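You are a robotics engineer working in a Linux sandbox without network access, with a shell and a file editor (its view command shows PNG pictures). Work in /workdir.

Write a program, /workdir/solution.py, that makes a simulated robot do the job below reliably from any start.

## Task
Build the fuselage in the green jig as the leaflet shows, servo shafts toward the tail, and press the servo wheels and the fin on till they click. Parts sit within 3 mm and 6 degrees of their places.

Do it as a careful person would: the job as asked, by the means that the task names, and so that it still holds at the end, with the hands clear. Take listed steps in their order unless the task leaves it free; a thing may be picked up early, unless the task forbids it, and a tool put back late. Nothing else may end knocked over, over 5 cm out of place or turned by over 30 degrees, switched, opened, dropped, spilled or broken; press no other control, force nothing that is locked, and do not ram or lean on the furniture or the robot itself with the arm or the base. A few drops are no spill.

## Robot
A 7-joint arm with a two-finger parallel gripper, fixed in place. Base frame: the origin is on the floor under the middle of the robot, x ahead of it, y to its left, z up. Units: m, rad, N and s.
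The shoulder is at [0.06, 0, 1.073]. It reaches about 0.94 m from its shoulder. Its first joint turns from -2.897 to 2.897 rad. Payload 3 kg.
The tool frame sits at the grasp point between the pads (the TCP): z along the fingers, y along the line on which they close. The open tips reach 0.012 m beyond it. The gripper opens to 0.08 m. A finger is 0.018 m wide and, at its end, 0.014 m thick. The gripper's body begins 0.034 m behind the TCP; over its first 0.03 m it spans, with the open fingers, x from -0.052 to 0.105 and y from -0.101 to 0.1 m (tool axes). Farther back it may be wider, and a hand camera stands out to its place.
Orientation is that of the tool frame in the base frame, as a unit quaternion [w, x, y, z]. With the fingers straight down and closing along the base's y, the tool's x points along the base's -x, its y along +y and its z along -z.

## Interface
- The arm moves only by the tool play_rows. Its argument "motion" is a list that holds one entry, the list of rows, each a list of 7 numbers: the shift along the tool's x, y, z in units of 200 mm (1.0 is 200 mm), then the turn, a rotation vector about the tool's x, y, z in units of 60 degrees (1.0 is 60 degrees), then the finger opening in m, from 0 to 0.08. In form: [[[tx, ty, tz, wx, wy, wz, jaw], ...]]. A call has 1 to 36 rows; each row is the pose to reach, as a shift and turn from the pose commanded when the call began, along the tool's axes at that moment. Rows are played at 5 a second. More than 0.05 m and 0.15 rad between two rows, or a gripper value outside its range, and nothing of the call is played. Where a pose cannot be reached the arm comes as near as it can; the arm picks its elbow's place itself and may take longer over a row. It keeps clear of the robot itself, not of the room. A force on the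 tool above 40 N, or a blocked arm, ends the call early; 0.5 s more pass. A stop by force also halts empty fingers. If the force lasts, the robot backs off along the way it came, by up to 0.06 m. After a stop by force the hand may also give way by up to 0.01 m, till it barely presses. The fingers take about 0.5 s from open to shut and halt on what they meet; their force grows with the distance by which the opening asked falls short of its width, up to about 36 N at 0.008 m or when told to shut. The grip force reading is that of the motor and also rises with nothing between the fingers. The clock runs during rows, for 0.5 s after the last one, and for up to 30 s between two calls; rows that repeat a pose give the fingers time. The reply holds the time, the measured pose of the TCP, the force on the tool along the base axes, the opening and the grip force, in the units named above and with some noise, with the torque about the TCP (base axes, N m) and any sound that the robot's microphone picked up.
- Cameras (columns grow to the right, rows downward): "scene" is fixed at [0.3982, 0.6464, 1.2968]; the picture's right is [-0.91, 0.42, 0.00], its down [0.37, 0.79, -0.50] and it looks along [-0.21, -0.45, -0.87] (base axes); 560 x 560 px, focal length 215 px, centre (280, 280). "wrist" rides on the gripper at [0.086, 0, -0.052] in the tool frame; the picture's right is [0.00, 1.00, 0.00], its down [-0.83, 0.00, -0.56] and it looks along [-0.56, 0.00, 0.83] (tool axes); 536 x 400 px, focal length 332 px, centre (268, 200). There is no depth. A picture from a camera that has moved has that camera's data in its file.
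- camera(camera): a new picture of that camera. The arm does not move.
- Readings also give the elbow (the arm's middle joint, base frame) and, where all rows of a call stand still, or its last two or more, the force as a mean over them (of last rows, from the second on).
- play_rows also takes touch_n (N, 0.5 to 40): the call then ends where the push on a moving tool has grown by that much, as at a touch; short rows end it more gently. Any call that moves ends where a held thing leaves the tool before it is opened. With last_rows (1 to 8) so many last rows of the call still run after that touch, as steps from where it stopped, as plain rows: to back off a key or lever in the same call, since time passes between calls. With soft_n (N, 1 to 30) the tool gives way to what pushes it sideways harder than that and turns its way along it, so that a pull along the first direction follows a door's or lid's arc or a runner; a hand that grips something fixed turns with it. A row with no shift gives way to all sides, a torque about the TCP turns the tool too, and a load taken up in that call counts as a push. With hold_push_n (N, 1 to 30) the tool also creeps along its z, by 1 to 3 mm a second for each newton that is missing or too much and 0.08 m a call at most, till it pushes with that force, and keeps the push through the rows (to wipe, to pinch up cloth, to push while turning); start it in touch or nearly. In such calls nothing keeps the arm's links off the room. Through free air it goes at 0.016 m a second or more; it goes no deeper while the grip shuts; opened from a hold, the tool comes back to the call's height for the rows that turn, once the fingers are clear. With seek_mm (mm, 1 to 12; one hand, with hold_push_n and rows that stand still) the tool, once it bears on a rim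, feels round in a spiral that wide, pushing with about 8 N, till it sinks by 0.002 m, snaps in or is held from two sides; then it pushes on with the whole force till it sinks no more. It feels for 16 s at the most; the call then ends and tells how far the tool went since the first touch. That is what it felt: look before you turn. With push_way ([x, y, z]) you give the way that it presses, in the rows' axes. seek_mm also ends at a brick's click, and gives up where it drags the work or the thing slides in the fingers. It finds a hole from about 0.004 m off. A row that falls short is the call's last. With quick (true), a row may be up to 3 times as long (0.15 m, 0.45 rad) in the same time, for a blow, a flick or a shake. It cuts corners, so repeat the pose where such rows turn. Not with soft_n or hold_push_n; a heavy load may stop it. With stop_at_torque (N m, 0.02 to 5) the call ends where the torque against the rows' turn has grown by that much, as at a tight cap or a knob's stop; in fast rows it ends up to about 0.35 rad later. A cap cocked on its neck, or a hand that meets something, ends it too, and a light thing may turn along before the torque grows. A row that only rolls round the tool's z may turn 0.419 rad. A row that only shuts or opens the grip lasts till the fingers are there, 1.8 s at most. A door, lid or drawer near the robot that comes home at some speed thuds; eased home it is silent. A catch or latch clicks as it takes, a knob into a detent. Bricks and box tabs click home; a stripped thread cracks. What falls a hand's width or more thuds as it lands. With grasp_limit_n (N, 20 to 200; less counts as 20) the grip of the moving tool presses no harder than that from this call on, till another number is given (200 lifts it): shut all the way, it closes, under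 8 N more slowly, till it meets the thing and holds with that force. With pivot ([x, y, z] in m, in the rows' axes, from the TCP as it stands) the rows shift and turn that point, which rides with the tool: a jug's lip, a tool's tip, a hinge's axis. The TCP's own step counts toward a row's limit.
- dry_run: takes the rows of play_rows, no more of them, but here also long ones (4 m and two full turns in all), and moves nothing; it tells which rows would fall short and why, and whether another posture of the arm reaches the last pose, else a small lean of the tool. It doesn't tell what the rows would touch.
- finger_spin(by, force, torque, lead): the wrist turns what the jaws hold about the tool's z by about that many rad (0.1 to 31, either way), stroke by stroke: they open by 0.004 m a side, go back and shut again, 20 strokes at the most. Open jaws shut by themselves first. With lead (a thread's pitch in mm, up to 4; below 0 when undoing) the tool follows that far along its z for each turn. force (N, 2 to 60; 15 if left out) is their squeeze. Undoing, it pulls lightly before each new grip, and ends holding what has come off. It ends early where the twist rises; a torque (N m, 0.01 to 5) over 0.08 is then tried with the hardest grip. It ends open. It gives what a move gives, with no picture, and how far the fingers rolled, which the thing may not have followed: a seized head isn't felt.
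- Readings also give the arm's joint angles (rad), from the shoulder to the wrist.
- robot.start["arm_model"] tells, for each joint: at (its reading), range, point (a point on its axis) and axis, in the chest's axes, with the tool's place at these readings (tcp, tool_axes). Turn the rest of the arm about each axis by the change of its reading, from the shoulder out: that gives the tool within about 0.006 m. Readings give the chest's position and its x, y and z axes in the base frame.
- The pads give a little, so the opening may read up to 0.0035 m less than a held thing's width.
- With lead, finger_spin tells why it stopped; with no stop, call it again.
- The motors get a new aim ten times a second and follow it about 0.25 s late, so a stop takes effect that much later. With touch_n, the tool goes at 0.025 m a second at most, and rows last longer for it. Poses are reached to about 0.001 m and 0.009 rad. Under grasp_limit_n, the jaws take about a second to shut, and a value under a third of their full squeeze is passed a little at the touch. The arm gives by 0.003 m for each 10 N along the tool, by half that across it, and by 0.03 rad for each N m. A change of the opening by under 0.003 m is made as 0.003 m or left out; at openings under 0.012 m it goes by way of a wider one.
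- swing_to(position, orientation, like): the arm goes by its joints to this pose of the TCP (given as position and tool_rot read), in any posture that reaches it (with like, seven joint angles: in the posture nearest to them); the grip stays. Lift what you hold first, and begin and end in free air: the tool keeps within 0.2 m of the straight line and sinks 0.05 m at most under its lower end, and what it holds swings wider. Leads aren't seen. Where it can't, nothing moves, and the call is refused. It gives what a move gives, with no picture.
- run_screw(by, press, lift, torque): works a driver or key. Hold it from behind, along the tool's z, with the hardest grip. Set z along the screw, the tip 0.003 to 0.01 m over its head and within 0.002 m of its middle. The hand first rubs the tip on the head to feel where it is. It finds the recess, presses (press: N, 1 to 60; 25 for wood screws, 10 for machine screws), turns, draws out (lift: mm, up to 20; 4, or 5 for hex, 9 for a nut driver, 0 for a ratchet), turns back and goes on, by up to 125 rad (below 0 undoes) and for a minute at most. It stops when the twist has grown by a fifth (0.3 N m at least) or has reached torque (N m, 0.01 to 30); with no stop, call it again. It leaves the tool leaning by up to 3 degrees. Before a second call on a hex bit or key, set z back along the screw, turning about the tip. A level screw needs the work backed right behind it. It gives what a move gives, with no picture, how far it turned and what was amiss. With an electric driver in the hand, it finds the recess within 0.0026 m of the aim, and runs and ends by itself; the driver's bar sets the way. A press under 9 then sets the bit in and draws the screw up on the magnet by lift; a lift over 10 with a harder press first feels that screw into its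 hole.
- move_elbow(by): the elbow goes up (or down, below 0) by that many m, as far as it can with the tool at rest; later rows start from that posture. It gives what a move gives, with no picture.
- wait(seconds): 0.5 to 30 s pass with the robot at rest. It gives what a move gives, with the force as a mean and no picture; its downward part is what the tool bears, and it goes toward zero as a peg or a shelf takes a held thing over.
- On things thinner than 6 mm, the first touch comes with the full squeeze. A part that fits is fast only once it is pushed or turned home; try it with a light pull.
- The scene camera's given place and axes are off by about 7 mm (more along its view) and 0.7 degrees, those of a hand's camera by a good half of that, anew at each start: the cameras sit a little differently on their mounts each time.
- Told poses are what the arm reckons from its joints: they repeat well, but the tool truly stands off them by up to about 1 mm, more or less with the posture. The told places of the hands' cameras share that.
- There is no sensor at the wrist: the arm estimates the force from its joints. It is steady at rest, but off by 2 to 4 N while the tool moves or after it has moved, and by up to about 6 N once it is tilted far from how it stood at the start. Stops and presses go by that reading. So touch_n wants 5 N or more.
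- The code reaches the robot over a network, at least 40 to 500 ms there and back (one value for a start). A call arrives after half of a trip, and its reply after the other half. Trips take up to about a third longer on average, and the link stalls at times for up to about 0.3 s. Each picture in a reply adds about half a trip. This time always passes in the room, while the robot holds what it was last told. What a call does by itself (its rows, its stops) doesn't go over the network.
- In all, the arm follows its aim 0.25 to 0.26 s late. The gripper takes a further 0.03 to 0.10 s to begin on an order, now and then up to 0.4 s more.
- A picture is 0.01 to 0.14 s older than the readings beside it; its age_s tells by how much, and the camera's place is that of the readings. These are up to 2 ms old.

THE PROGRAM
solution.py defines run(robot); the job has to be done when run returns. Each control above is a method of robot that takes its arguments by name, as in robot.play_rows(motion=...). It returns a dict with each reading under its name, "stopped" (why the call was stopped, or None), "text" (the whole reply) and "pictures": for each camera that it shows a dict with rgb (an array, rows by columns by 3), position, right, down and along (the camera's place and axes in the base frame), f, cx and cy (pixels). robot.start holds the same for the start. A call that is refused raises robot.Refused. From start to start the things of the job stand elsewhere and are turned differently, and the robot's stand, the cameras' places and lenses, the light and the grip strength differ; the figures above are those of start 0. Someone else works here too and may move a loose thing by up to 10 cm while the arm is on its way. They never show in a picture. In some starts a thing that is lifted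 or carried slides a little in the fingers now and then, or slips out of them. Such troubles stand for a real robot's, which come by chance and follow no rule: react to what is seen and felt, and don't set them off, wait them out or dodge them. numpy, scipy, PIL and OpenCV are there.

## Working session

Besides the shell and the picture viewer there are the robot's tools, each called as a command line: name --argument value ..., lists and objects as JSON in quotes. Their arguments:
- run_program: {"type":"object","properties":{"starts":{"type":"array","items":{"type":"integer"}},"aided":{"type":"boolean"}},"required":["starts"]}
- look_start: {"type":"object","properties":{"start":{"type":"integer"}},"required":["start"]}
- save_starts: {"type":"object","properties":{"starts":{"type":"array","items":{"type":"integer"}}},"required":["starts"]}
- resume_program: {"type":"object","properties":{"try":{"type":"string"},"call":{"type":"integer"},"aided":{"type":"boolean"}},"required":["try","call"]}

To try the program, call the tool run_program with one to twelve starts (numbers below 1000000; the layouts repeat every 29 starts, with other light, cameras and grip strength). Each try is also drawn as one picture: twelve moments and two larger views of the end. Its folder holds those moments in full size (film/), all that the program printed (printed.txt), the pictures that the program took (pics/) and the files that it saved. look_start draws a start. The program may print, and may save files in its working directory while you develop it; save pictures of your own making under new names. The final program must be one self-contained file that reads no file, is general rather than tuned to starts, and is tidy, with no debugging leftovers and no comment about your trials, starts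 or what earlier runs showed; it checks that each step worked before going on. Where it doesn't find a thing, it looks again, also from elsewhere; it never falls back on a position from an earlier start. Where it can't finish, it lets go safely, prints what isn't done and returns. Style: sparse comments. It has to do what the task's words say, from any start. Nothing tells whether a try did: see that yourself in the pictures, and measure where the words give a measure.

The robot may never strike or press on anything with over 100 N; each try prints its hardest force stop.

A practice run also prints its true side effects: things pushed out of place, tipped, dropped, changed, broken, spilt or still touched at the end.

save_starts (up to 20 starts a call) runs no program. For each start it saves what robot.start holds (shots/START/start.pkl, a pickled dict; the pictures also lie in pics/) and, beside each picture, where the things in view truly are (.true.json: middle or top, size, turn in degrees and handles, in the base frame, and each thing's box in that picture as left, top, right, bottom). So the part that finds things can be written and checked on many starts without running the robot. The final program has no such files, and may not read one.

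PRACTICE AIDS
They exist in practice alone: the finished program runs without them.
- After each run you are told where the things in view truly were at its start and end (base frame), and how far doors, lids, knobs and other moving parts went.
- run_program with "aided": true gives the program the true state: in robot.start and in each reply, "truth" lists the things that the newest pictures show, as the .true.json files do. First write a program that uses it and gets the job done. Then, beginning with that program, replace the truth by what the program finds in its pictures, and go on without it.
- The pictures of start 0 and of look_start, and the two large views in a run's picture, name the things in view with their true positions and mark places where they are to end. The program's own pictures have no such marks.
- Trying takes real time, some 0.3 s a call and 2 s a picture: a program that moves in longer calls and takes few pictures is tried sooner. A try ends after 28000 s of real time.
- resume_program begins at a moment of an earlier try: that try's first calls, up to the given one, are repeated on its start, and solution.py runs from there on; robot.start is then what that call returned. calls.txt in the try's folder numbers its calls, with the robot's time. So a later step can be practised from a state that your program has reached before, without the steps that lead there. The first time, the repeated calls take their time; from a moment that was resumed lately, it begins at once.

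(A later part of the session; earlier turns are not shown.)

```bash
cd /workdir && cat src/g_bench.py
```

```text
# ---------------------------------------------------------------- moving and looking

# target x and y, distance, azimuth from the robot's side, tilt
SURVEY = [(235, 0, 430, 0, 10), (0, -110, 340, -35, 25), (-40, 110, 380, 20, 15), (200, 150, 380, -20, 25),
          (230, -120, 330, 50, 8), (450, -100, 330, -55, 35), (600, -110, 330, 10, 5), (600, 120, 360, -25, 30),
          (430, 190, 380, 10, 20), (520, 0, 330, 60, 35), (150, 0, 330, 0, 45)]
REVIEW = [(70, 0, 240, -40, 35), (135, 0, 250, 0, 0), (200, 0, 230, 0, 35), (220, 0, 230, 60, 20), (440, 0, 250, -30, 35), (235, 0, 430, 0, 10)]
LEAFLET_GROUND = np.array([(x, y, min(270, (y - 170) * 1.8)) for x in range(-120, 500, 6) for y in range(170, 430, 6)])


def camera_toward(target, distance, azimuth, tilt):
    axes = turn(EZ, azimuth) @ turn(EY, tilt) @ pose(axes=np.array([-EY, -EX, -EZ]).T)
    return pose(target) @ axes @ shift(z=-distance)


def paths(start, goal, yaw, count=40):
    """Ways from one pose to another, straight and bowed, that turn about the vertical by roughly the yaw."""
    spin = math.atan2(goal[1, 1], goal[0, 1]) - math.atan2(start[1, 1], start[0, 1])
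    spin += 2 * math.pi * round((yaw - spin) / (2 * math.pi))
    tilt = rotvec(start[:3, :3].T @ rotation(-spin * EZ) @ goal[:3, :3])
    s = np.linspace(0, 1, count)[:, None]
    bows = [np.zeros(3), *(size * turn(EZ, a)[:3, 0] for size in (60, 140) for a in range(0, 360, 60))]
    for bow, (first, last) in itertools.product(bows, ((0, 1), (0, 0.55), (0.45, 1))):
        share = np.clip((s - first) / (last - first), 0, 1)
        path = np.tile(np.eye(4), (count, 1, 1))
        path[:, :3, :3] = (Rotation.from_rotvec(share * spin * EZ).as_matrix() @ start[:3, :3]
                           @ Rotation.from_rotvec(share * tilt).as_matrix())
        path[:, :3, 3] = start[:3, 3] + s * (goal - start)[:3, 3] + np.sin(math.pi * s) * bow
        yield path


class Bench:
    """What is known of the table, and the hand's moves over it, in the jig's frame."""

    def __init__(self, robot):
        self.arm = Arm(robot)
        self.parts = kit()
        pictures = robot.start['pictures']
        self.mount = inv(self.arm.pose) @ camera_pose(pictures['wrist'])
        self.jig, _ = spot_jig([View(p, camera_pose(p)) for p in pictures.values()])
        self.drift = np.eye(4)
        self.leaflet = None
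        self.failures, self.setbacks = [], 0
        self.held = self.hold = self.grasped = self.held_width = self.taken = None

    @property
    def tool(self):
        return self.drift @ inv(self.jig) @ self.arm.pose

    def told(self, T):
        """A pose as the arm has to be given it."""
        return self.jig @ inv(self.drift) @ T

    def known(self, *without):
        return [p for p in self.parts if p.pose is not None and p is not self.held and p not in without]

    def loose_bodies(self, *without):
        return [(LEAFLET, self.leaflet)] * (self.leaflet is not None) + [(p.shape, p.pose) for p in self.known(*without)]

    def bodies(self, *without):
        return [(FIXTURES, np.eye(4)), *self.loose_bodies(*without)]

    def room(self, *without, built=0):
        """The room as it is, or as it will be once so many parts are in their places."""
        due = [p for p in self.parts[:built] if not p.placed]
        clouds = [apply(T, shape.cloud) for shape, T in self.bodies(*without, *due)] + [p.cloud(p.goal) for p in due]
        return Room(clouds + [LEAFLET_GROUND] * (self.leaflet is None))

    def limbs_free(self, q):
        return off_walls(apply(inv(self.told(np.eye(4))), self.arm.kinematics.limbs(q)), LIMB_RADIUS)

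    def solve(self, tools):
        q, strain = self.arm.kinematics.solve(self.told(tools))
        return q, np.where(self.limbs_free(q), strain, np.inf)

    def effort(self, tools):
        """How hard the arm finds each pose and the air above it. Poses like ones that have failed cost more."""
        q, effort = self.solve(tools)
        folded = np.isfinite(effort) & (q[:, 3] > 2.6)
        if folded.any():
            effort[folded] = np.maximum(effort[folded], self.solve(shift(z=100) @ tools[folded])[1])
        for failed in self.failures:
            offset = np.abs(tools - failed)
            effort += 1.5 * ((offset[:, :3, 3].max(1) < 15) & (offset[:, :3, :3].max((1, 2)) < 0.3))
        return effort

    def outline(self):
        """Points on the hand and on what it holds, in the tool's frame."""
        held = [self.held.cloud(self.hold)[::4]] if self.held else []
        return np.vstack([PALM.cloud[::2], finger_points(self.arm.width)[::6], *held])

    def glide(self, goal, touch=10, pace=40):
        """A straight move that ends at a touch. Tells whether it got there."""
        done = self.arm.follow([self.told(goal)], pace, touch_n=touch)
        self.mind_grip()
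        return done

    def mind_grip(self):
        if self.held and self.arm.width < max(self.held_width - 3, 0.5):
            part, self.held = self.held, None
            part.pose = self.tool @ self.hold
            part.pose[2, 3] -= max(self.room(part).gap([part.pose], part.shape.cloud, 0)[0], 0)
            raise Trouble(f'the {part.name} slipped out of the fingers')

    def rise(self, height):
        if height > 0 and not self.glide(shift(z=height) @ self.tool, 20):
            raise Trouble(f'the hand is caught: {self.arm.stopped}')

    def travel(self, goal):
        """Goes to a pose through free air, by way of the table's middle if there is no nearer way."""
        if self.held and self.skim(goal) or self.cross(goal):
            return
        for T in (self.tool, goal):
            self.cross(pose((235, -20, 260), T[:3, :3]))
            if self.cross(goal):
                return
        raise Trouble('no free way for the arm')

    def skim(self, goal):
        """Carries the held part low, so that it has not far to fall. Tells whether there was such a way."""
        room, load = self.room(), self.held.cloud(self.hold)[::5]
        points, change = self.outline(), self.solve(goal[None])[0][0] - self.arm.joints
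        ways = []
        for path in paths(self.tool, goal, change[0] - change[6]):
            steps = np.linalg.norm(np.diff(place_all(path, load[::40]), axis=0), axis=2).max(1)
            spans = np.abs(np.subtract.outer(*[np.r_[0, steps.cumsum()]] * 2))
            need = np.maximum(22 - room.gap(path, load, 12), 14 - room.gap(path, PALM.cloud[::2], 15))
            need = np.maximum(need, 14 - room.gap(path, finger_points(self.arm.width)[::6], 12))
            ends = path[[0, -1], 2, 3]
            path[:, 2, 3] = (path[:, 2, 3] + need - np.maximum(spans - 8, 0)).max(1)
            path[:, 2, 3] = np.maximum(path[:, 2, 3], (ends - spans[:, [0, -1]]).max(1))
            middles = place_all(path, load.mean(0)[None])[:, 0]
            brink = np.maximum(90 - np.minimum(middles[:, :2] - TABLE.low[:2], TABLE.high[:2] - middles[:, :2]).min(1), 0)
            if off_walls(place_all(path, points), 8).all():
                ways.append((steps @ (40 + middles[1:, 2] + 2 * brink[1:]), path))
        for _, path in sorted(ways, key=lambda way: way[0])[:12]:
            q, strain = self.solve(path)
            path = self.told(np.array([*path, goal]))
            if np.isfinite(strain).all() and np.abs(np.diff(q, axis=0)).max() < 0.5 and self.arm.reaches(path):
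                path = dev_drop(self, path)  # dev
                done = self.arm.follow(path, touch_n=15)
                self.mind_grip()
                if not done:
                    raise Trouble(f'the {self.held.name} met something on its way')
                return True
        log('no low way')  # dev
        return False

    def cross(self, goal):
        """Goes up, across by the joints, and down. Tells whether there was such a way."""
        room, points, kinematics = self.room(), self.outline(), self.arm.kinematics
        lifts = np.r_[0, 12, 24, 36:400:24]

        def above(T):
            poses = np.array([shift(z=h) @ T for h in lifts])
            q, strain = self.solve(poses)
            return poses, q, np.flatnonzero(room.clear(poses, points) & np.isfinite(strain))

        def free(q0, q1):
            steps = np.linspace(q0, q1, 2 + int(np.abs(q1 - q0).max() / 0.03))
            tools = inv(self.told(np.eye(4))) @ kinematics.forward(steps[1:])[0]
            return room.clear(tools, points).all() and self.limbs_free(steps[len(steps) // 8:]).all()

        ends, q_ends, good_ends = above(goal)
        for rises in range(4):
            _, q_starts, good_starts = above(self.tool)
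            q_starts[0] = self.arm.joints
            pairs = sorted(itertools.product({0, *good_starts}, good_ends), key=lambda pair: (rises and pair[0] > 0, sum(pair)))
            up, down = next(((i, j) for i, j in pairs if free(q_starts[i], q_ends[j])), (None, None))
            if not up:
                break
            self.rise(lifts[up] + 4 * (rises + 1))
        if up == 0:
            self.swing(self.told(ends[down]), q_ends[down])
            if down and not self.glide(goal):
                raise Trouble(f'something is in the way: {self.arm.stopped}')
        return up == 0

    def swing(self, goal, joints, most=1.0):
        """Swings in short stretches, since a long one strays from the straight way of the joints."""
        steps = np.linspace(self.arm.joints, joints, 2 + int(np.abs(joints - self.arm.joints).max() / most))[1:]
        for T, q in zip([*self.arm.kinematics.forward(steps)[0][:-1], goal], steps):
            try:
                self.arm.swing(T, q)
            except self.arm.robot.Refused as refusal:
                log('refused', refusal)  # dev
                if most < 0.3:
                    raise Trouble('the arm cannot get there') from refusal
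                self.swing(T, q, most / 2)
            self.mind_grip()
            if self.arm.stopped:
                raise Trouble(f'the swing was stopped: {self.arm.stopped}')

    def aim_camera(self, marks, distance, azimuth, tilt, *without):
        """Brings the camera to a clear view of some points, about as asked. Returns the azimuth taken."""
        target = (marks.min(0) + marks.max(0)) / 2
        toward = apply(inv(self.jig), self.arm.kinematics.point[0]) - target
        home = math.atan2(toward[1], toward[0]) / DEG
        changes = np.array(list(itertools.product((0, 40, 100), range(-105, 106, 15), (-20, -10, 0, 10, 25))))
        cameras = np.array([camera_toward(target, *(change + (distance, home + azimuth, tilt))) for change in changes])
        tools = cameras @ inv(self.mount)
        cost = (np.abs(changes) @ (1 / 100, 1 / 70, 1 / 25) + 3 * self.room(*without).hidden(marks, cameras[:, :3, 3])
                + self.effort(tools))
        cost[~self.room().clear(shift(z=-1) @ tools, self.outline())] = np.inf
        if not np.isfinite(cost.min()):
            raise NoView('no place to look from')
        self.travel(tools[cost.argmin()])
        return azimuth + changes[cost.argmin(), 1]

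    def fingers(self):
        return [(FINGERS[sign], inv(self.mount) @ shift(y=sign * self.arm.width / 2)) for sign in (-1, 1)]

    def shoot(self):
        self.arm.rest()
        return self.arm.pose, self.arm.picture()

    def register(self, tool, picture):
        """The view, with its camera set right by the fixtures that it shows."""
        camera = inv(self.jig) @ tool @ self.mount
        view = View(picture, camera, self.fingers())
        held = [(self.held.shape, camera @ inv(self.mount) @ self.hold)] if self.held else []
        fit = Fit(FIXTURES, np.eye(4), [view], self.loose_bodies() + held, camera_prior(camera, 0.35, 0.06), (4, 2.5))
        hand = inv(self.jig) @ tool
        self.drift = inv(fit.pose) if fit.score > 0.45 and apart(hand, fit.pose @ hand)[0] < 1.2 else np.eye(4)
        view.camera = self.drift @ camera
        log('drift', difference(camera, view.camera), fit.score, fit.samples)  # dev
        return view

    def look(self):
        return self.register(*self.shoot())

    def clues(self, views, *without):
        return [Clues(view, self.loose_bodies(*without)) for view in views]

    def tour(self, stations, turned=0):
        shots = []
        for x, y, distance, azimuth, tilt in stations:
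            try:
                self.aim_camera(np.array([[x, y, 25.0]]), distance - 20, azimuth + turned, tilt)
                shots.append(self.shoot())
            except Trouble as trouble:
                log('tour', trouble)  # dev
                continue
        return shots

    def views(self, stations, turned=0):
        return [self.register(*shot) for shot in self.tour(stations, turned)]

    def find_jig(self):
        """Finds the jig and the camera's true seat, and returns views of the whole table."""
        self.arm.set_jaw(80)
        self.rise(330 - self.tool[2, 3])
        for turned in (0, 40, -40):
            shots = self.tour(SURVEY[:1], turned)
            views = [View(picture, camera_pose(picture)) for _, picture in shots]
            self.jig, _ = spot_jig([View(p, camera_pose(p)) for p in [self.arm.picture('scene')] * bool(turned)] + views)
            shots += self.tour(SURVEY[1:], turned)
            jig, mount, score = calibrate(shots, self.jig, self.mount, self.fingers())
            log('calibrated', score, difference(self.mount, mount))  # dev
            if score > 0.4:
                self.jig, self.mount = jig, mount
                return [self.register(*shot) for shot in shots]
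        raise Trouble('the jig was not found')

    def take_stock(self, views):
        """Finds the leaflet and every part that is not in its place yet."""
        self.leaflet = spot_leaflet(views)
        clues = self.clues(views, *[p for p in self.parts if not p.placed])
        wanted = sorted([p for p in self.parts if not p.placed], key=lambda p: SEARCH_ORDER.index(p.name))
        last_seen = [p.home if p.pose is None else p.pose for p in wanted]
        for part in wanted:
            part.pose = None
        for part, hint in zip(wanted, last_seen):
            if self.find(part, clues, hint).found:
                for clue in clues:
                    clue.add([(part.shape, part.pose)])

    def find(self, part, clues, hint=None, sure=0.7):
        """Looks for a part where it is expected, then all over the views. Returns the best sighting."""
        others, room, best = self.bodies(part), self.room(part), None
        if hint is not None:
            best = settle(part.shape, [hint], clues, others, room)
        if best is None or best.quality < sure:
            best = search(part.shape, clues, others, room, [] if best is None else [best.pose])
        log('find', part.name, best.pose, best.edges, best.colours, best.quality, len(clues))  # dev
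        if best.found:
            part.pose = part.tidy(best.pose)
            if part.labelled and label_upright(part.shape, part.pose, [c.view for c in clues], others) < -0.12 * part.pose[2, 2]:
                part.pose = part.tidy(part.pose @ turn(EY, 180))
            part.prior = adjoint(inv(best.pose) @ part.pose).T @ best.prior @ adjoint(inv(best.pose) @ part.pose)
        return best

    def near_views(self, part, guess, variant):
        views, azimuth = [], (-35, -75, 45, 5, 85)[variant % 5]
        for tilt in (35, 22):
            try:
                azimuth = self.aim_camera(part.marks(guess), 160 + 0.35 * part.size, azimuth, tilt, part)
            except NoView:
                break
            azimuth += 70 if azimuth < 0 else -70
            views.append(self.look())
        return views

    def inspect(self, part):
        """Measures a part from two near views, which it returns. Looks ever farther afield if it is gone."""
        guess, clues, misses = part.pose, [], 0
        x, y = (235, 0) if guess is None else apply(guess, part.shape.middle)[:2]
        for effort in range(9):
            views = [] if guess is None else self.near_views(part, guess, effort + self.setbacks)
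            if views:
                clues += self.clues(views, part)
                seen = self.find(part, clues[-len(views):], guess, 0.7 if part.size > 70 else np.inf)
                note('inspect', self, views, part, seen.pose)  # dev
                moved = np.linalg.norm(apply(seen.pose, part.shape.middle) - apply(guess, part.shape.middle))
                if seen.found and moved < 25:
                    return views
                if seen.found:
                    guess = seen.pose
                    continue
            misses += 1
            if misses % 3 == 0 or not clues:
                views = self.views(SURVEY, 10 * misses * (-1) ** misses)
                self.take_stock(views)
                clues, guess = self.clues([c.view for c in clues] + views, part), part.pose
                note('stock', self, views, part, guess)  # dev
            elif misses == 1:
                views = self.views([(x, y, 300, azimuth, 20) for azimuth in (-70, 0, 70)])
                clues += self.clues(views, part)
            if misses % 3 or guess is None:
                guess = self.find(part, clues).pose
                note('wide', self, views * (misses == 1), part, guess)  # dev
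        raise Trouble(f'the {part.name} was not found')
```

```bash
cd /workdir && cat src/i_build.py
```

```text
# ---------------------------------------------------------------- building

SQUARING = ((252, 68), (39, 63))
BODY = (*FORMERS, 'side', 'servo plate', 'servo', 'servo wheel')
NEEDS_SQUARE = ('boom', 'servo plate', 'dowel', 'hatch')


def in_hand(part, tool, grasped, clues, others):
    """Where a held part is, and whether it has slid since it was grasped. A dowel pivots easily between the pads."""
    shape, pivots = part.shape, part.axis == 1

    def sighting(T, sink=0.25, pitch=0.4):
        prior = tool_prior(inv(tool) @ T, (0.3, 0.6, sink), (0.5, 3 if pivots else pitch, 0.5))
        return Sighting(shape, T, clues, others, prior, (4, 2.5, 2.5) if pivots else (6, 4, 2.5))

    def slides(pitches):
        poses = np.array([shift(*-drop * upward(tool)) @ tool @ turn(EY, pitch) @ grasped
                          for drop in np.arange(-6, 30) for pitch in pitches])
        return poses[np.argsort(-Scorer(shape, clues, 0.7, 1500)(poses))[:4]]

    firm = sighting(tool @ grasped)
    slid = max((sighting(T, 1) for T in slides([0])), key=lambda s: s.quality)
    log('  firm', firm.edges, firm.colours, 'slid', slid.edges, slid.colours, apart(firm.pose, slid.pose)[0])  # dev
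    if slid.edges > firm.edges + 0.1 and slid.colours > firm.colours - 0.1:
        firm = slid
    if firm.edges < 0.35:
        slid = max((sighting(T, 1, 2) for T in slides(range(-45, 46, 3))), key=lambda s: s.quality)
        log('  pivot', slid.edges, slid.colours, apart(firm.pose, slid.pose))  # dev
        if slid.edges > firm.edges + 0.2:
            firm = slid
    return firm.pose, max(apart(tool @ grasped, firm.pose)) > 2


class Fitting:
    """The last few centimetres of the held part's way home."""

    def __init__(self, bench, way):
        self.bench, self.arm, self.part, self.way = bench, bench.arm, bench.held, way
        # A dowel that comes in low jams in its hole; one that comes in high does not.
        self.high = 0.7 * EZ * (self.part.axis == 1)
        tree, self.bases = cKDTree(self.part.cloud(self.part.goal)), {}
        for base in bench.parts:
            if base.placed and base.name in self.part.rests_on:
                points = base.shape.cloud[tree.query(base.cloud(base.goal))[0] < 3]
                if len(points):
                    self.bases[base] = points.mean(0)

    def offsets(self):
        """How far the parts that hold this one are off their goals, where they hold it."""
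        return np.array([apply(b.pose, p) - apply(b.goal, p) for b, p in self.bases.items()] or [np.zeros(3)])

    def short_of(self, distance):
        return shift(*self.offsets().mean(0) + self.high - distance * self.way) @ self.part.goal @ inv(self.bench.hold)

    def missing(self):
        return self.way @ (self.short_of(0) - self.bench.tool)[:3, 3]

    def line_up(self):
        bench, travel = self.bench, self.part.travel
        for looks in range(5):
            if bench.sight(self.bases):
                bench.glide(shift(z=15) @ self.short_of(travel + 9))
            elif not bench.glide(self.short_of(travel + (2 if looks else 9))):
                bench.rise(15)
            elif looks:
                log('lined up', difference(self.short_of(travel + 2), bench.tool))  # dev
                return
        raise Trouble(f'the {self.part.name} cannot be lined up')

    def push(self, distance, force=9, pace=1.2):
        path = [self.short_of(d) for d in (self.missing() - 0.8, distance)]
        if self.arm.follow([self.bench.told(T) for T in path], pace, touch_n=force) and self.missing() > distance + 0.8:
            self.bench.glide(shift(*self.way * (distance - self.missing())) @ self.bench.tool, 20)
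        self.bench.mind_grip()
        log('pushed', self.missing(), self.arm.force, difference(self.short_of(0), self.bench.tool))  # dev

    def bear_down(self, force, **options):
        way = list(map(float, self.way @ self.bench.tool[:3, :3]))
        aim = self.arm.aim if options else self.bench.told(self.short_of(self.missing()))
        self.arm.play([aim] * 5, hold_push_n=force, push_way=way, **options)
        self.bench.mind_grip()
        log('bore', force, options, self.missing(), self.arm.force, difference(self.short_of(0), self.bench.tool))  # dev

    def lower(self):
        short = 2.3 if self.part.clicks else 1.5
        self.push(-2.7)
        if self.missing() > short:
            self.bench.sight()
        if self.missing() > short:
            self.bear_down(10 if self.part.clicks else 12, seek_mm=3)
            self.bear_down(3)
        return self.missing() <= max(short, min(self.part.travel - 5, 5))

    def press(self):
        """Pushes harder and harder till the part clicks, then eases off."""
        snaps, forces = self.arm.snaps, []
        down = self.lower()
        for force in (15, 20, 25, 30, 30) if down else ():
            if self.arm.snaps == snaps:
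                self.bear_down(force)
                forces.append(force)
        for force in [*forces[-3::-2], 4]:
            self.bear_down(force)
        self.part.clicked = self.arm.snaps > snaps
        return down or self.part.clicked

    def enter(self, before, after):
        """Goes a little way into a hole and looks whether that has pushed the sides along."""
        for high in (0.7, 1.5, 0.2):
            self.high = high * EZ
            self.push(before, pace=3)
            self.bench.sight(self.bases)
            earlier = self.offsets()
            self.push(after)
            stuck = self.missing() > after + 2
            self.bench.sight(self.bases, 2.5)
            log('entered', stuck, self.offsets() - earlier)  # dev
            if not stuck and ((self.offsets() - earlier) @ self.way).max() < 3:
                return True
            self.withdraw(before + 4)
            self.bench.sight(self.bases, 2.5)
        return False

    def thread(self):
        if not (self.enter(85, 68) and self.enter(23, 10)):
            return False
        self.push(self.offsets().mean(0) @ self.way)
        return self.missing() < 3

    def withdraw(self, distance):
        ease = 0.6 * EZ * (self.part.axis == 1)
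        path = [shift(*ease - self.way * back) @ self.bench.tool for back in (1, distance - self.missing())]
        self.arm.follow([self.bench.told(T) for T in path], 2, touch_n=20)
        self.bench.mind_grip()


class Handler(Bench):
    """Takes hold of parts, and puts them in or down."""

    def feel_down(self, goal, beyond, way=-EZ):
        """The slow end of a move that may end on something. Tells whether it did."""
        return not self.glide(shift(*beyond * way) @ goal, 7 if beyond else 10, 2)

    def grasp(self, part, hold, views):
        self.arm.set_jaw(hold.opening)
        grasp, width = part.pose @ hold.twin @ hold.grip.tool, hold.grip.width
        self.failures.append(grasp)
        self.travel(shift(*30 * upward(grasp)) @ grasp)
        view, others = self.look(), self.bodies(part)
        now = Sighting(part.shape, part.pose, self.clues([view], part), others, stiffness(0.7, 1))
        log('pre-grasp', now.edges, now.colours, difference(part.pose, now.pose))  # dev
        if now.quality < 0.35 and not np.allclose(part.doubted, grasp[:3, 3], atol=6):
            note('moved', self, [view], part)  # dev
            part.doubted = self.failures.pop()[:3, 3]
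            raise Trouble(f'the {part.name} has moved')
        part.pose = Fit(part.shape, part.pose, [*views, view], others, part.prior + stiffness(2, 2), (4, 2.5)).pose
        note('pre-grasp', self, [view], part)  # dev
        grasp = part.pose @ hold.twin @ hold.grip.tool
        up = upward(grasp)
        room = self.room(part)
        low = max(room.gap([grasp], finger_points(jaw), 0)[0] for jaw in (width, hold.opening)) < 2
        if not self.glide(shift(*18 * up) @ grasp):
            raise Trouble(f'the hand met something by the {part.name}')
        touched = self.feel_down(grasp, 5 * low, -up)
        high = up @ (self.tool - grasp)[:3, 3]
        log('down', low, touched, self.tool[2, 3], self.arm.force, difference(self.tool, grasp))  # dev
        if high > 2.5:
            raise Trouble(f'the fingers met something by the {part.name}')
        if touched or low:
            self.glide(shift(*max(0.9, -high - 1.2) * up) @ self.tool, 20)
        x, _, z, _, pitch, _ = difference(self.tool, grasp)
        self.arm.set_jaw(0)
        self.arm.rest()
        log('gripped', self.arm.width, width, self.arm.force, difference(self.tool, grasp))  # dev
        if not max(width - 4, 0.7) < self.arm.width < width + (6 if hold.rough else 1.5):
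            self.arm.set_jaw(hold.opening)
            raise Trouble(f'the grip on the {part.name} failed')
        self.failures.pop()
        self.held, self.held_width = part, self.arm.width
        self.hold = self.grasped = pose((x, 0, z), rotation(pitch * EY)) @ inv(hold.grip.tool)
        self.taken = Plan(hold, self.tool @ self.hold, hold.opening, 0, part.pose)

    def sight(self, bases=(), play=0.5):
        """Measures the held part in the hand, and those that it is to rest on. Tells whether it slid."""
        part, view = self.held, self.look()
        tool = self.tool
        part.pose, slid = in_hand(part, tool, self.grasped, self.clues([view]), self.bodies())
        log('in hand', slid, adjoint(self.hold) @ difference(tool @ self.grasped, part.pose))  # dev
        self.hold = inv(tool) @ part.pose
        if slid:
            self.grasped = self.hold
        for base in bases:
            others = self.bodies(base) + [(part.shape, part.pose)]
            fit = Fit(base.shape, base.pose, [view], others, stiffness((0.5, play, 0.2), (0.6 * play, 0.3, 0.3)), (8 * play, 2.5))
            base.pose = fit.pose
            log('base', base.name, fit.score, difference(base.goal, base.pose))  # dev
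        note('sight', self, [view], part)  # dev
        return slid

    def seat(self, plan):
        part = self.held
        fitting = Fitting(self, part.way(plan.hold.grip))
        insert = fitting.press if part.clicks else fitting.thread if part.axis == 1 else fitting.lower
        self.failures.append(fitting.short_of(0))
        self.travel(shift(z=13) @ fitting.short_of(part.travel + 9))
        for _ in range(3):
            fitting.line_up()
            if insert():
                self.failures.pop()
                self.centre()
                return self.release(plan.opening)
            fitting.withdraw(part.travel + 12)
        raise Trouble(f'the {part.name} does not go in')

    def centre(self):
        """Takes up the play that the held part, and all that it sits in, has in the jig."""
        for _ in range(2):
            middle = self.held.shape.middle
            off = (apply(self.held.goal, middle) - apply(self.tool @ self.hold, middle)) * (1, 1, 0)
            log('centre', off)  # dev
            if np.linalg.norm(off) < 1 or not self.glide(shift(*off) @ self.tool, 8, 1):
                return

    def release(self, opening):
        self.held.pose, self.held = self.tool @ self.hold, None
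        self.arm.set_jaw(opening)
        self.rise(30)

    def set_down(self, plan):
        part = self.held
        self.failures.append(plan.target @ inv(self.hold))
        self.travel(shift(z=25) @ plan.target @ inv(self.hold))
        self.failures.pop()
        self.sight()
        self.glide(shift(z=15) @ plan.target @ inv(self.hold))
        self.feel_down(plan.target @ inv(self.hold), 5)
        log('set down', difference(plan.target, self.tool @ self.hold))  # dev
        self.release(plan.opening)
        part.pose = plan.rest

    def let_go(self):
        """Frees the hand after a step that went wrong. What it holds is parked, or put back where it was."""
        for attempt in range(3):
            try:
                if self.held:
                    self.set_down(attempt < 2 and Planner(self, self.held).parking([self.taken.hold]) or self.taken)
                if self.arm.width < 1:
                    self.arm.set_jaw(12)
                return self.rise(30 * (self.tool[2, 3] < 110))
            except Exception as trouble:
                log('TROUBLE again', trouble)  # dev
                print('Setback:', trouble)
        if self.held:
            self.arm.follow([self.told(shift(z=-self.tool[2, 3]) @ self.tool)], 3, touch_n=7)
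            self.held.pose, self.held = self.tool @ self.hold, None
            self.arm.set_jaw(self.held_width + 14)
            self.arm.follow([self.told(shift(z=40) @ self.tool)], touch_n=20)

    def upright_tool(self, position, yaws):
        """The easiest pose with the fingers down at a place."""
        tools = np.array([shift(*position) @ turn(EZ, yaw) @ DOWN for yaw in yaws])
        return tools[(self.effort(tools) + 9 * (self.room().gap(tools, PALM.cloud, 4) < 2)).argmin()]

    def thumb(self, part):
        """Presses a part that has not clicked yet with the shut fingertips."""
        cloud = part.cloud()
        top = cloud[cloud[:, 2] > cloud[:, 2].max() - 1].mean(0)
        tool = self.upright_tool(top + TIP * EZ, range(0, 360, 45))
        self.arm.set_jaw(0)
        self.travel(shift(z=8) @ tool)
        self.feel_down(tool, 4)
        snaps = self.arm.snaps
        for force in (15, 20, 25, 30, 30):
            if self.arm.snaps == snaps:
                self.arm.play([self.told(shift(z=self.tool[2, 3] - tool[2, 3]) @ tool)] * 5, hold_push_n=force)
        self.arm.follow([self.told(shift(z=40) @ self.tool)], 8)
        part.clicked = self.arm.snaps > snaps

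    def square(self):
        """Shuts the jaws to the fuselage's width at both ends, which stands its sides up and centres it."""
        for x, z in SQUARING:
            tool = self.upright_tool((x, 0, z), (0, 180))
            self.arm.set_jaw(80)
            self.travel(shift(z=35) @ tool)
            self.look()
            for y in (0, 2.5, -2.5):
                self.glide(shift(0, y, 20) @ tool)
                if self.glide(shift(y=y) @ tool, 7, 2):
                    for left, jaw in enumerate((76, 72.5, 69, 65.5), -3):
                        self.arm.set_jaw(jaw)
                        if y:
                            self.glide(shift(y=-y * left / 3) @ tool, 10, 1)
                    log('squared', x, y, self.arm.width, self.arm.force)  # dev
                    break
            self.arm.set_jaw(80)
            self.rise(35)
        for part in self.parts:
            if part.placed and part.name in BODY:
                x, _, z = apply(part.pose, part.shape.middle) - apply(part.goal, part.shape.middle)
                part.pose = shift(x, 0, z) @ part.goal

    def even_dowels(self):
        """Pushes the dowels to the middle from either side, each with the edge of one finger."""
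        self.square()
        self.arm.set_jaw(42)
        for sign in (-1, 1):
            tool = self.upright_tool((135, sign * 59.4, 76), (90, -90))
            self.travel(shift(0, sign * 22, 30) @ tool)
            self.look()
            if self.glide(shift(y=sign * 22) @ tool, 7):
                self.glide(tool, 7, 2)
                log('evened', difference(tool, self.tool), self.arm.force)  # dev
            self.glide(shift(y=sign * 6) @ self.tool, 20)
            self.rise(35)
        for part in self.parts:
            if part.axis == 1 and part.seated():
                part.pose = part.goal


class Builder(Handler):
    """Takes the parts one by one and puts them in their places."""

    def remeasure(self, part, views):
        """Finds a part near its place, trying the ways in which it has play. Tells whether it is seen."""
        clues, others = best_views(self.clues(views, part), part.shape, part.pose), self.bodies(part)
        guesses, prior = [part.pose] + [shift(y=y) @ part.goal for y in (-2.5, 0, 2.5)], stiffness(1.5, 2)
        if part.name == 'side':
            guesses += [T @ turn(EX, -4 * np.sign(part.goal[1, 3])) for T in guesses[1:]]
        if part.axis == 1:
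            guesses, prior = [shift(0, y, -0.5) @ part.goal for y in range(-15, 16, 3)], stiffness((0.5, 1.5, 0.2), 0.5)
        seen = max((Sighting(part.shape, T, clues, others, prior) for T in guesses), key=lambda s: s.quality)
        part.pose = part.tidy(seen.pose)
        log('check', part.name, seen.edges, seen.colours, difference(part.goal, part.pose))  # dev
        return seen.found

    def check(self, part):
        """Tells whether the part is seen in its place."""
        views = [self.look()]
        self.aim_camera(part.marks(part.goal), 160 + 0.35 * part.size, 0, 0 if part.axis == 1 else 40, part)
        views.append(self.look())
        found = self.remeasure(part, views)
        note('check', self, views, part)  # dev
        return found and part.within(2.2, 4.5)

    def nudge(self, part, views):
        """Shifts a part that sits a little off, without lifting it."""
        hold = min(Planner(self, part).holds(part.grips), key=lambda h: h.cost, default=None)
        if hold is None:
            raise Trouble(f'the {part.name} cannot be gripped')
        self.grasp(part, hold, views)
        self.centre()
        self.release(hold.opening)

    def carry(self, part, plan, views):
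        """Takes the part to the plan's target, which is its place or one on the way there."""
        home = np.allclose(plan.target, part.goal)
        log('plan' if home else 'aside', part.name, plan.target, plan.hold.grip.tool, plan.hold.grip.width, plan.hold.opening, plan.opening, plan.hold.rough, plan.cost)  # dev
        self.grasp(part, plan.hold, views)
        if part.threaded():
            self.unthread()
        self.rise(25)
        if home:
            self.seat(plan)
            if part.axis == 1:
                self.even_dowels()
            part.placed = self.check(part) and part.clicked == part.clicks
        else:
            self.set_down(plan)

    def unthread(self):
        """Draws the held dowel out of its hole, along its own axis."""
        outward = np.sign(self.tool[1, 3])
        axis = self.held.pose[:3, 1] * outward * np.sign(self.held.pose[1, 1])
        inner = (outward * self.held.cloud()[:, 1]).min()
        self.glide(shift(*axis * (40 - inner) / abs(axis[1])) @ self.tool, 20, 2)

    def move_aside(self, part):
        views = self.inspect(part)
        plan = Planner(self, part).staging()
        return self.carry(part, plan, views) if plan else self.make_room(part)

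    def make_room(self, part):
        """Moves the nearest loose thing that keeps the hand from the part."""
        tree = cKDTree(part.cloud()[:, :2])
        distances = {other: tree.query(other.cloud()[::9, :2])[0].min() for other in self.known(part) if not other.placed}
        for other in sorted(distances, key=distances.get)[:4]:
            planner = Planner(self, part, other)
            if distances[other] < 110 and (planner.direct() or planner.staging()) and Planner(self, other).staging():
                return self.move_aside(other)
        raise Trouble(f'the {part.name} cannot be gripped')

    def in_the_way(self, part):
        """The loose parts that lie on this one, or where an earlier part has to go."""
        below, blockers = Room([part.cloud()]), []
        for other in self.known(part):
            points = other.cloud()[::3]
            under = below.height(points, 1)
            covers = (under > 0).sum() > 3 and np.median((points[:, 2] - under)[under > 0]) > 0
            sites = [p.cloud(p.goal) for p in self.parts[:self.parts.index(other)] if not p.placed]
            high = [(site, points[points[:, 2] > site[:, 2].min() - 4]) for site in sites]
            if not other.placed and (covers or any(
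                    (cKDTree(site[:, :2]).query(mine[:, :2])[0] < 6).any() for site, mine in high)):
                blockers.append(other)
        return blockers

    def shut_in(self, part):
        """The loose parts that the hand gets at now, but not once this one is in its place."""
        site, later = cKDTree(part.cloud(part.goal)[:, :2]), self.parts.index(part) + 1
        near = [p for p in self.known(part) if not p.placed and site.query(p.cloud()[::9, :2])[0].min() < 90]
        return [p for p in near if not Planner(self, p, built=later).all_holds() and Planner(self, p).staging()]

    def advance(self, part):
        """One step toward having the part in its place."""
        blockers = part.pose is not None and self.in_the_way(part) or self.shut_in(part)
        if blockers:
            return self.move_aside(max(blockers, key=lambda p: p.cloud()[:, 2].min()))
        views = self.inspect(part)
        if part.seated():
            if part.clicks and not part.clicked:
                self.thumb(part)
            elif part.axis == 1:
                self.even_dowels()
                part.placed = self.check(part)
            elif part.within(2.2, 5):
                part.placed = True
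            else:
                self.nudge(part, views)
            return
        planner = Planner(self, part)
        plan = planner.direct()
        misfit = part.error()[0] < 25 and part.name in NEEDS_SQUARE
        if plan is None or plan.cost > 7 or misfit:
            detour = planner.staging()
            plan = detour if detour and (plan is None or misfit or detour.cost < plan.cost - 1) else plan
        if plan is None:
            return self.make_room(part)
        if part.name in NEEDS_SQUARE and np.allclose(plan.target, part.goal) and not misfit:
            self.square()
        self.carry(part, plan, views)

    def attempt(self, step, *arguments):
        """Runs a step, and frees the hand if it goes wrong. Tells whether it worked."""
        try:
            step(*arguments)
            return True
        except Exception as trouble:
            log('TROUBLE', trouble, '' if isinstance(trouble, Trouble) else traceback.format_exc())  # dev
            print('Setback:', trouble)
            self.setbacks += 1
            self.let_go()
            return False

    def place(self, part):
        self.setbacks = 0
        for _ in range(16):
            if part.placed or self.setbacks > 6:
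                break
            checkpoint(self, part)  # dev
            self.attempt(self.advance, part)
        return part.placed

    def review(self):
        """Looks over the whole fuselage and returns the parts that are out of place."""
        views = self.views(REVIEW)
        for part in self.parts:
            self.remeasure(part, views)
        note('review', self, views, part)  # dev
        return [part for part in self.parts if not part.within(2.2, 4.5)]

    def build(self):
        """Builds the fuselage, and returns the parts that are not in their places."""
        if not all(self.place(part) for part in self.parts):
            return [part for part in self.parts if not part.placed]
        checkpoint(self, self.parts[-1])  # dev
        for _ in range(3):
            astray = self.review()
            log('astray', [p.name for p in astray])  # dev
            if not astray:
                return []
            if any(part.name in BODY for part in astray):
                self.attempt(self.square)
            for part in astray:
                if part.name in ('dowel', 'hatch', 'fin', 'tailplane'):
                    part.placed = False
                    self.place(part)
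        return [part for part in self.review() if not part.within(3, 6)]


def run(robot):
    builder = restore(robot) or Builder(robot)  # dev
    if dev_build(builder): return  # dev
    try:
        builder.take_stock(builder.find_jig())
        missing = builder.build()
    except Exception as trouble:
        print('Stopped:', trouble)
        missing = [part for part in builder.parts if not part.placed]
        builder.let_go()
    print('Not done: ' + ', '.join(part.name for part in missing) if missing else 'The fuselage is built.')
```

```bash
cd /workdir && cat src/z_dev.py; cat tmp/s2.py; cat tmp/s3.py; cat sim.py
```

```text
import os, pickle, time, glob, traceback
_ST = {'robot': None, 'pics': 0, 't0': time.time(), 'on': False}
def _fmt(a):
    if isinstance(a, np.ndarray) and a.shape == (4, 4):
        return '(%.1f %.1f %.1f|%.1f %.1f %.1f)' % (*a[:3, 3], *Rotation.from_matrix(a[:3, :3]).as_euler('ZYX', degrees=True))
    if isinstance(a, np.ndarray) and a.shape == (6,):
        return '[%.1f %.1f %.1f|%.1f %.1f %.1f]' % (*a[:3], *a[3:] / DEG)
    if isinstance(a, np.ndarray): return str(a.round(1).tolist())
    if isinstance(a, (float, np.floating)): return '%.2f' % a
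    if isinstance(a, tuple): return '(' + ' '.join(map(_fmt, a)) + ')'
    return str(a).replace('\n', ' / ')
def log(*a):
    if _ST['on']:
        with open('log.txt', 'a') as f: f.write('%d %s\n' % (_ST['robot'].calls, ' '.join(map(_fmt, a))))
def note(label, bench, views, part, at=None):
    if not _ST['on']: return
    rec = dict(label=label, call=_ST['robot'].calls, part=bench.parts.index(part), leaflet=bench.leaflet, mount=bench.mount, jig=bench.jig,
               poses=[p.pose if p is not part or at is None else at for p in bench.parts], hold=bench.hold if bench.held else None, grasped=getattr(bench, 'grasped', None), tool=bench.tool,
               views=[(cv2.imencode('.png', v.rgb)[1], v.f, v.centre, v.camera, [T for s, T in v.hand]) for v in views])
    with open('notes.pkl', 'ab') as f: pickle.dump(rec, f)
class _Spy:
    def __init__(s, robot): s.r, s.calls, s.start, s.Refused, s.clock, s.truth = robot, 0, robot.start, robot.Refused, 0, None
    def __getattr__(s, name):
        def call(**k):
            s.calls += 1
            r = getattr(s.r, name)(**k); s.clock = r.get('clock', s.clock)
            if r.get('truth') is not None:
                s.truth = r['truth']
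                with open('truth.pkl', 'ab') as f: pickle.dump((s.calls, r['truth']), f)
            why = (r.get('stopped') or '').split(':', 1)[-1].split(';')[0].strip()
            why = 'TOUCH' if 'as much as was asked' in why else why[:70]
            if why or r.get('heard'): log('!!', name, why, r.get('heard') or '')
            return r
        return call
def checkpoint(b, part):
    b.arm.rest()
    r = _ST['robot']
    log('=====', b.parts.index(part), part.name, 'clock', r.clock, 'cpu', time.process_time(), 'real', time.time() - _ST['t0'])
    st = dict(calls=r.calls, clock=r.clock, pos=b.arm.pose, kin=dict(b.arm.kinematics.__dict__), jaw=b.arm.jaw,
              bench={k: getattr(b, k) for k in ('mount', 'jig', 'drift', 'leaflet')}, parts=[(p.pose, p.placed) for p in b.parts], clicked=[p.clicked for p in b.parts])
    pickle.dump(st, open('state%04d.pkl' % r.calls, 'wb'))
    _ST['n'] = _ST.get('n', 0) + 1
    if not os.path.exists('/workdir/DROP') and _ST['n'] > 42 or time.time() - _ST['t0'] > 4000: log('GIVE UP'); raise _Stop
    if os.path.exists('/workdir/STOP') and eval(open('/workdir/STOP').read(), dict(i=b.parts.index(part), c=r.calls)): raise _Stop
_RNG = np.random.default_rng(os.getpid())
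def dev_drop(b, path):
    if not os.path.exists('/workdir/DROP') or not _ST['on']: return path
    i = b.parts.index(b.held); n = _ST.setdefault('drops', {}).get(i, 0)
    if _RNG.random() >= eval(open('/workdir/DROP').read(), dict(i=i, n=n)): return path
    _ST['drops'][i] = n + 1
    k = int(_RNG.random() * (len(path) - 1)) + 1
    high = np.flatnonzero(path[:, 2, 3] > b.told(b.taken.target @ inv(b.hold))[2, 3] + _RNG.uniform(40, 70))
    if len(high) and _RNG.random() < 0.6: k = high[0] + 1
    b.arm.follow(path[:k], touch_n=15); b.mind_grip()
    log('DROP', b.held.name, b.tool @ b.hold, 'from', b.held.cloud(b.tool @ b.hold)[:, 2].min())
    b.arm.set_jaw(b.arm.width + 5); b.arm.rest(); b.arm.set_jaw(0); b.mind_grip()
    return path[k:]
class _Stop(BaseException): pass
def restore(robot):
    spy = _ST['robot'] = _Spy(robot); _ST['on'] = True
    if robot.start.get('clock', 0) < 1: return Builder(spy)
    for f in sorted(glob.glob('/workdir/runs/*/state*.pkl'))[::-1]:
        st = pickle.load(open(f, 'rb'))
        if abs(st['clock'] - robot.start['clock']) < 1.0 and np.abs(st['pos'][:3, 3] - np.array(robot.start['position']) * 1000).max() < 0.35: break
    else: raise RuntimeError('no state')
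    b = Builder.__new__(Builder); b.arm = Arm.__new__(Arm); b.arm.robot = spy; spy.calls = st['calls']
    b.arm.kinematics = Kinematics.__new__(Kinematics); b.arm.kinematics.__dict__.update(st['kin']); b.arm.snaps = 0; b.arm.read(robot.start); b.arm.jaw = st['jaw']; b.arm.aim = b.arm.pose
    b.__dict__.update(st['bench']); b.parts = kit(); b.held = b.hold = None; b.failures, b.setbacks = [], 0
    for p, (T, placed) in zip(b.parts, st['parts']): p.pose, p.placed = T, placed
    for p, c in zip(b.parts, st.get('clicked', [p.placed for p in b.parts])): p.clicked = c
    return b
def dev_build(b):
    if b.leaflet is None: b.take_stock(b.find_jig())
    if os.path.exists('/workdir/DROP'):
        try:
            for part in b.parts:
                b.setbacks = 0
                if any(not p.placed for p in b.parts if p.name in part.rests_on) and part.name != 'side': continue
                for _ in range(7):
                    if part.placed or b.setbacks > 3: break
                    checkpoint(b, part); b.attempt(b.advance, part)
                if not part.placed: log('FAILED', part.name)
        except _Stop: pass
        log('RESULT', [p.name for p in b.parts if not p.placed]); return True
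    try: m = b.build(); log('RESULT', [p.name for p in m]); print('RESULT', [p.name for p in m])
    except _Stop: pass
    return True
"""s2.py layout part attitude...: offline recovery from synthetic drop poses"""
__name__='y'
exec(open('/workdir/sim.py').read())
import io,contextlib
VERB=True
def case(lay,i,att,xy,yaw):
    b=make(f'lay/{lay}.pkl'); OUT.clear(); t=time.time()
    for p in b.parts[:i]: p.pose,p.placed,p.clicked=p.goal,True,p.clicks
    p=b.parts[i]; p.pose=p.tidy(shift(*xy)@turn(EZ,yaw)@grounded(p,att))
    with contextlib.redirect_stdout(io.StringIO()): ok=b.place(p)
    print(lay,p.name,ypr(att),xy,yaw,'OK' if ok else 'FAILED','%.0fs'%(time.time()-t)); print('\n'.join(x[:150] for x in dict.fromkeys(OUT)),flush=True)
if sys.argv[1]=='a':
    t=time.time(); K=kit(); print(time.time()-t,[(p.name,len(p.grips)) for p in K])
    case(0,2,turn(EY,90),(-110,-20),30); case(0,5,turn(EY,-90),(-110,20),130); case(0,8,turn(EX,90),(120,-225),0);case(0,8,turn(EX,180),(120,-225),0)
else:
    case(0,12,turn(EX,180),(-110,0),0); case(0,16,turn(EX,180),(-110,0),20); case(0,16,turn(EX,127),(-110,0),20); case(0,18,turn(EX,90),(-110,0),20)
import sys; sys.argv=['x','none']
exec(open('/workdir/tmp/s2.py').read().split("if sys.argv[1]")[0])
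np.set_printoptions(suppress=True,precision=1,linewidth=200)
def probe(lay,i,att,xy,yaw):
    b=make(f'lay/{lay}.pkl')
    for p in b.parts[:i]: p.pose,p.placed,p.clicked=p.goal,True,p.clicks
    p=b.parts[i]; p.pose=p.tidy(shift(*xy)@turn(EZ,yaw)@grounded(p,att))
    pl=Planner(b,p); H=pl.all_holds(); lay_,ahead=pl.outlook(); tk,ly=handling(p)
    tools=np.array([g.tool for g in p.grips]); w=np.array([g.width for g in p.grips])
    bare=np.min([tightness(Room([np.zeros((1,3))]),p,(p.pose@tw)[None],tools,w)[0][0] for tw in p.twins],0)
    print(p.name,'centre',p.shape.centre,'holds',len(H),'bare',np.isfinite(bare).sum(),'bare&ahead',np.isfinite(bare+ahead).sum(),'final',np.isfinite(pl.final_costs(pl.later)).sum(),'taking',[np.isfinite(t).sum() for t in tk],'taking&ahead',[np.isfinite(t+ahead).sum() for t in tk])
    print('  layings',[(k,round(pr*13),int(np.isfinite(c).sum())) for T,k,pr,c in ly])
    print('  bare pitches',sorted({(p.grips[k].width,round(math.degrees(math.acos(-(p.pose@tools[k])[2,2]))*np.sign((p.pose@tools[k])[2,0]))) for k in np.flatnonzero(np.isfinite(bare))}))
probe(0,2,turn(EY,90),(-90,-20),30)
probe(0,12,turn(EX,180),(-90,0),0); probe(0,16,turn(EX,180),(-90,0),20); probe(0,18,turn(EX,90),(-90,0),20)
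"""sim.py layouts... : offline run of the planner with a perfect arm and perfect sight"""
__name0__=__name__; __name__='x'
exec(open('/workdir/tmp/t9.py').read())
class Ref(Exception): pass
class FakeArm:
    def __init__(s,b):
        s.kinematics=b.arm.kinematics; s.pose=b.arm.pose; s.width=s.jaw=80; s.snaps=0; s.stopped=None; s.force=np.zeros(3); s.b=b
        s.joints=s.kinematics.solve([s.pose])[0][0]; s.robot=type('R',(),{'Refused':Ref})
    def follow(s,path,pace=40,**o):
        s.pose=path[-1]; q,st=s.kinematics.solve([s.pose]); s.joints=q[0]
        if not np.isfinite(st[0]): OUT.append('   ! unreachable '+ypr(s.b.tool)+' q4 %.2f'%q[0,3])
        return True
    def play(s,poses,**o):
        if o.get('hold_push_n',0)>=20: s.snaps+=1
    def set_jaw(s,mm): s.jaw=s.width=mm if mm else s.grip
    def rest(s,*a): pass
    def reaches(s,p): return True
    def swing(s,g,q): s.pose=g; s.joints=q
class Seen:
    def __init__(s,shape,T,*a,**k): s.pose=T; s.edges=s.colours=s.quality=s.score=1; s.found=True
Sighting=Fit=Seen
def in_hand(part,tool,grasped,*a): return tool@grasped,False
def best_views(*a): return []
OUT=[]
def log(*a):
    if a[0] in('aside','TROUBLE','TROUBLE again','tour','no low way') or a[0]=='plan' and (VERB or a[-1]>6): OUT.append('   '+' '.join(map(_fmt,a)))
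def checkpoint(*a): pass
def note(*a): pass
def print_(*a): pass
Fitting.push=lambda s,d,**k: s.arm.follow([s.bench.told(s.short_of(max(d,0)))])
class Sim(Builder):
    def look(s): return None
    def shoot(s): return None,None
    def register(s,*a): return None
    def clues(s,*a): return []
    def remeasure(s,*a): return True
    def find(s,part,*a,**k): part.prior=np.eye(6); return Seen(None,part.pose)
    def feel_down(s,goal,*a): s.glide(goal); return False
    def grasp(s,part,hold,views): s.arm.grip=hold.grip.width; super().grasp(part,hold,views)
    def set_down(s,plan):
        part=s.held; super().set_down(plan)
        part.pose=part.tidy(part.pose)
def make(f):
    b=offline(f); b.__class__=Sim; b.drift=np.eye(4); b.arm=FakeArm(b); return b
VERB=False
if __name0__=='__main__':
    import builtins,io,contextlib
    for n in sys.argv[1:]:
        if n=='-v': VERB=True; continue
        t=time.time(); b=make(n if '/' in n else f'lay/{n}.pkl'); OUT.clear()
        with contextlib.redirect_stdout(io.StringIO()):
            for p in b.parts:
                if not b.place(p): OUT.append('   FAILED '+p.name+' '+ypr(p.pose)); p.pose,p.placed=p.goal,True
        print(n,'%.0fs'%(time.time()-t)); print('\n'.join(dict.fromkeys(OUT)),flush=True)
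```

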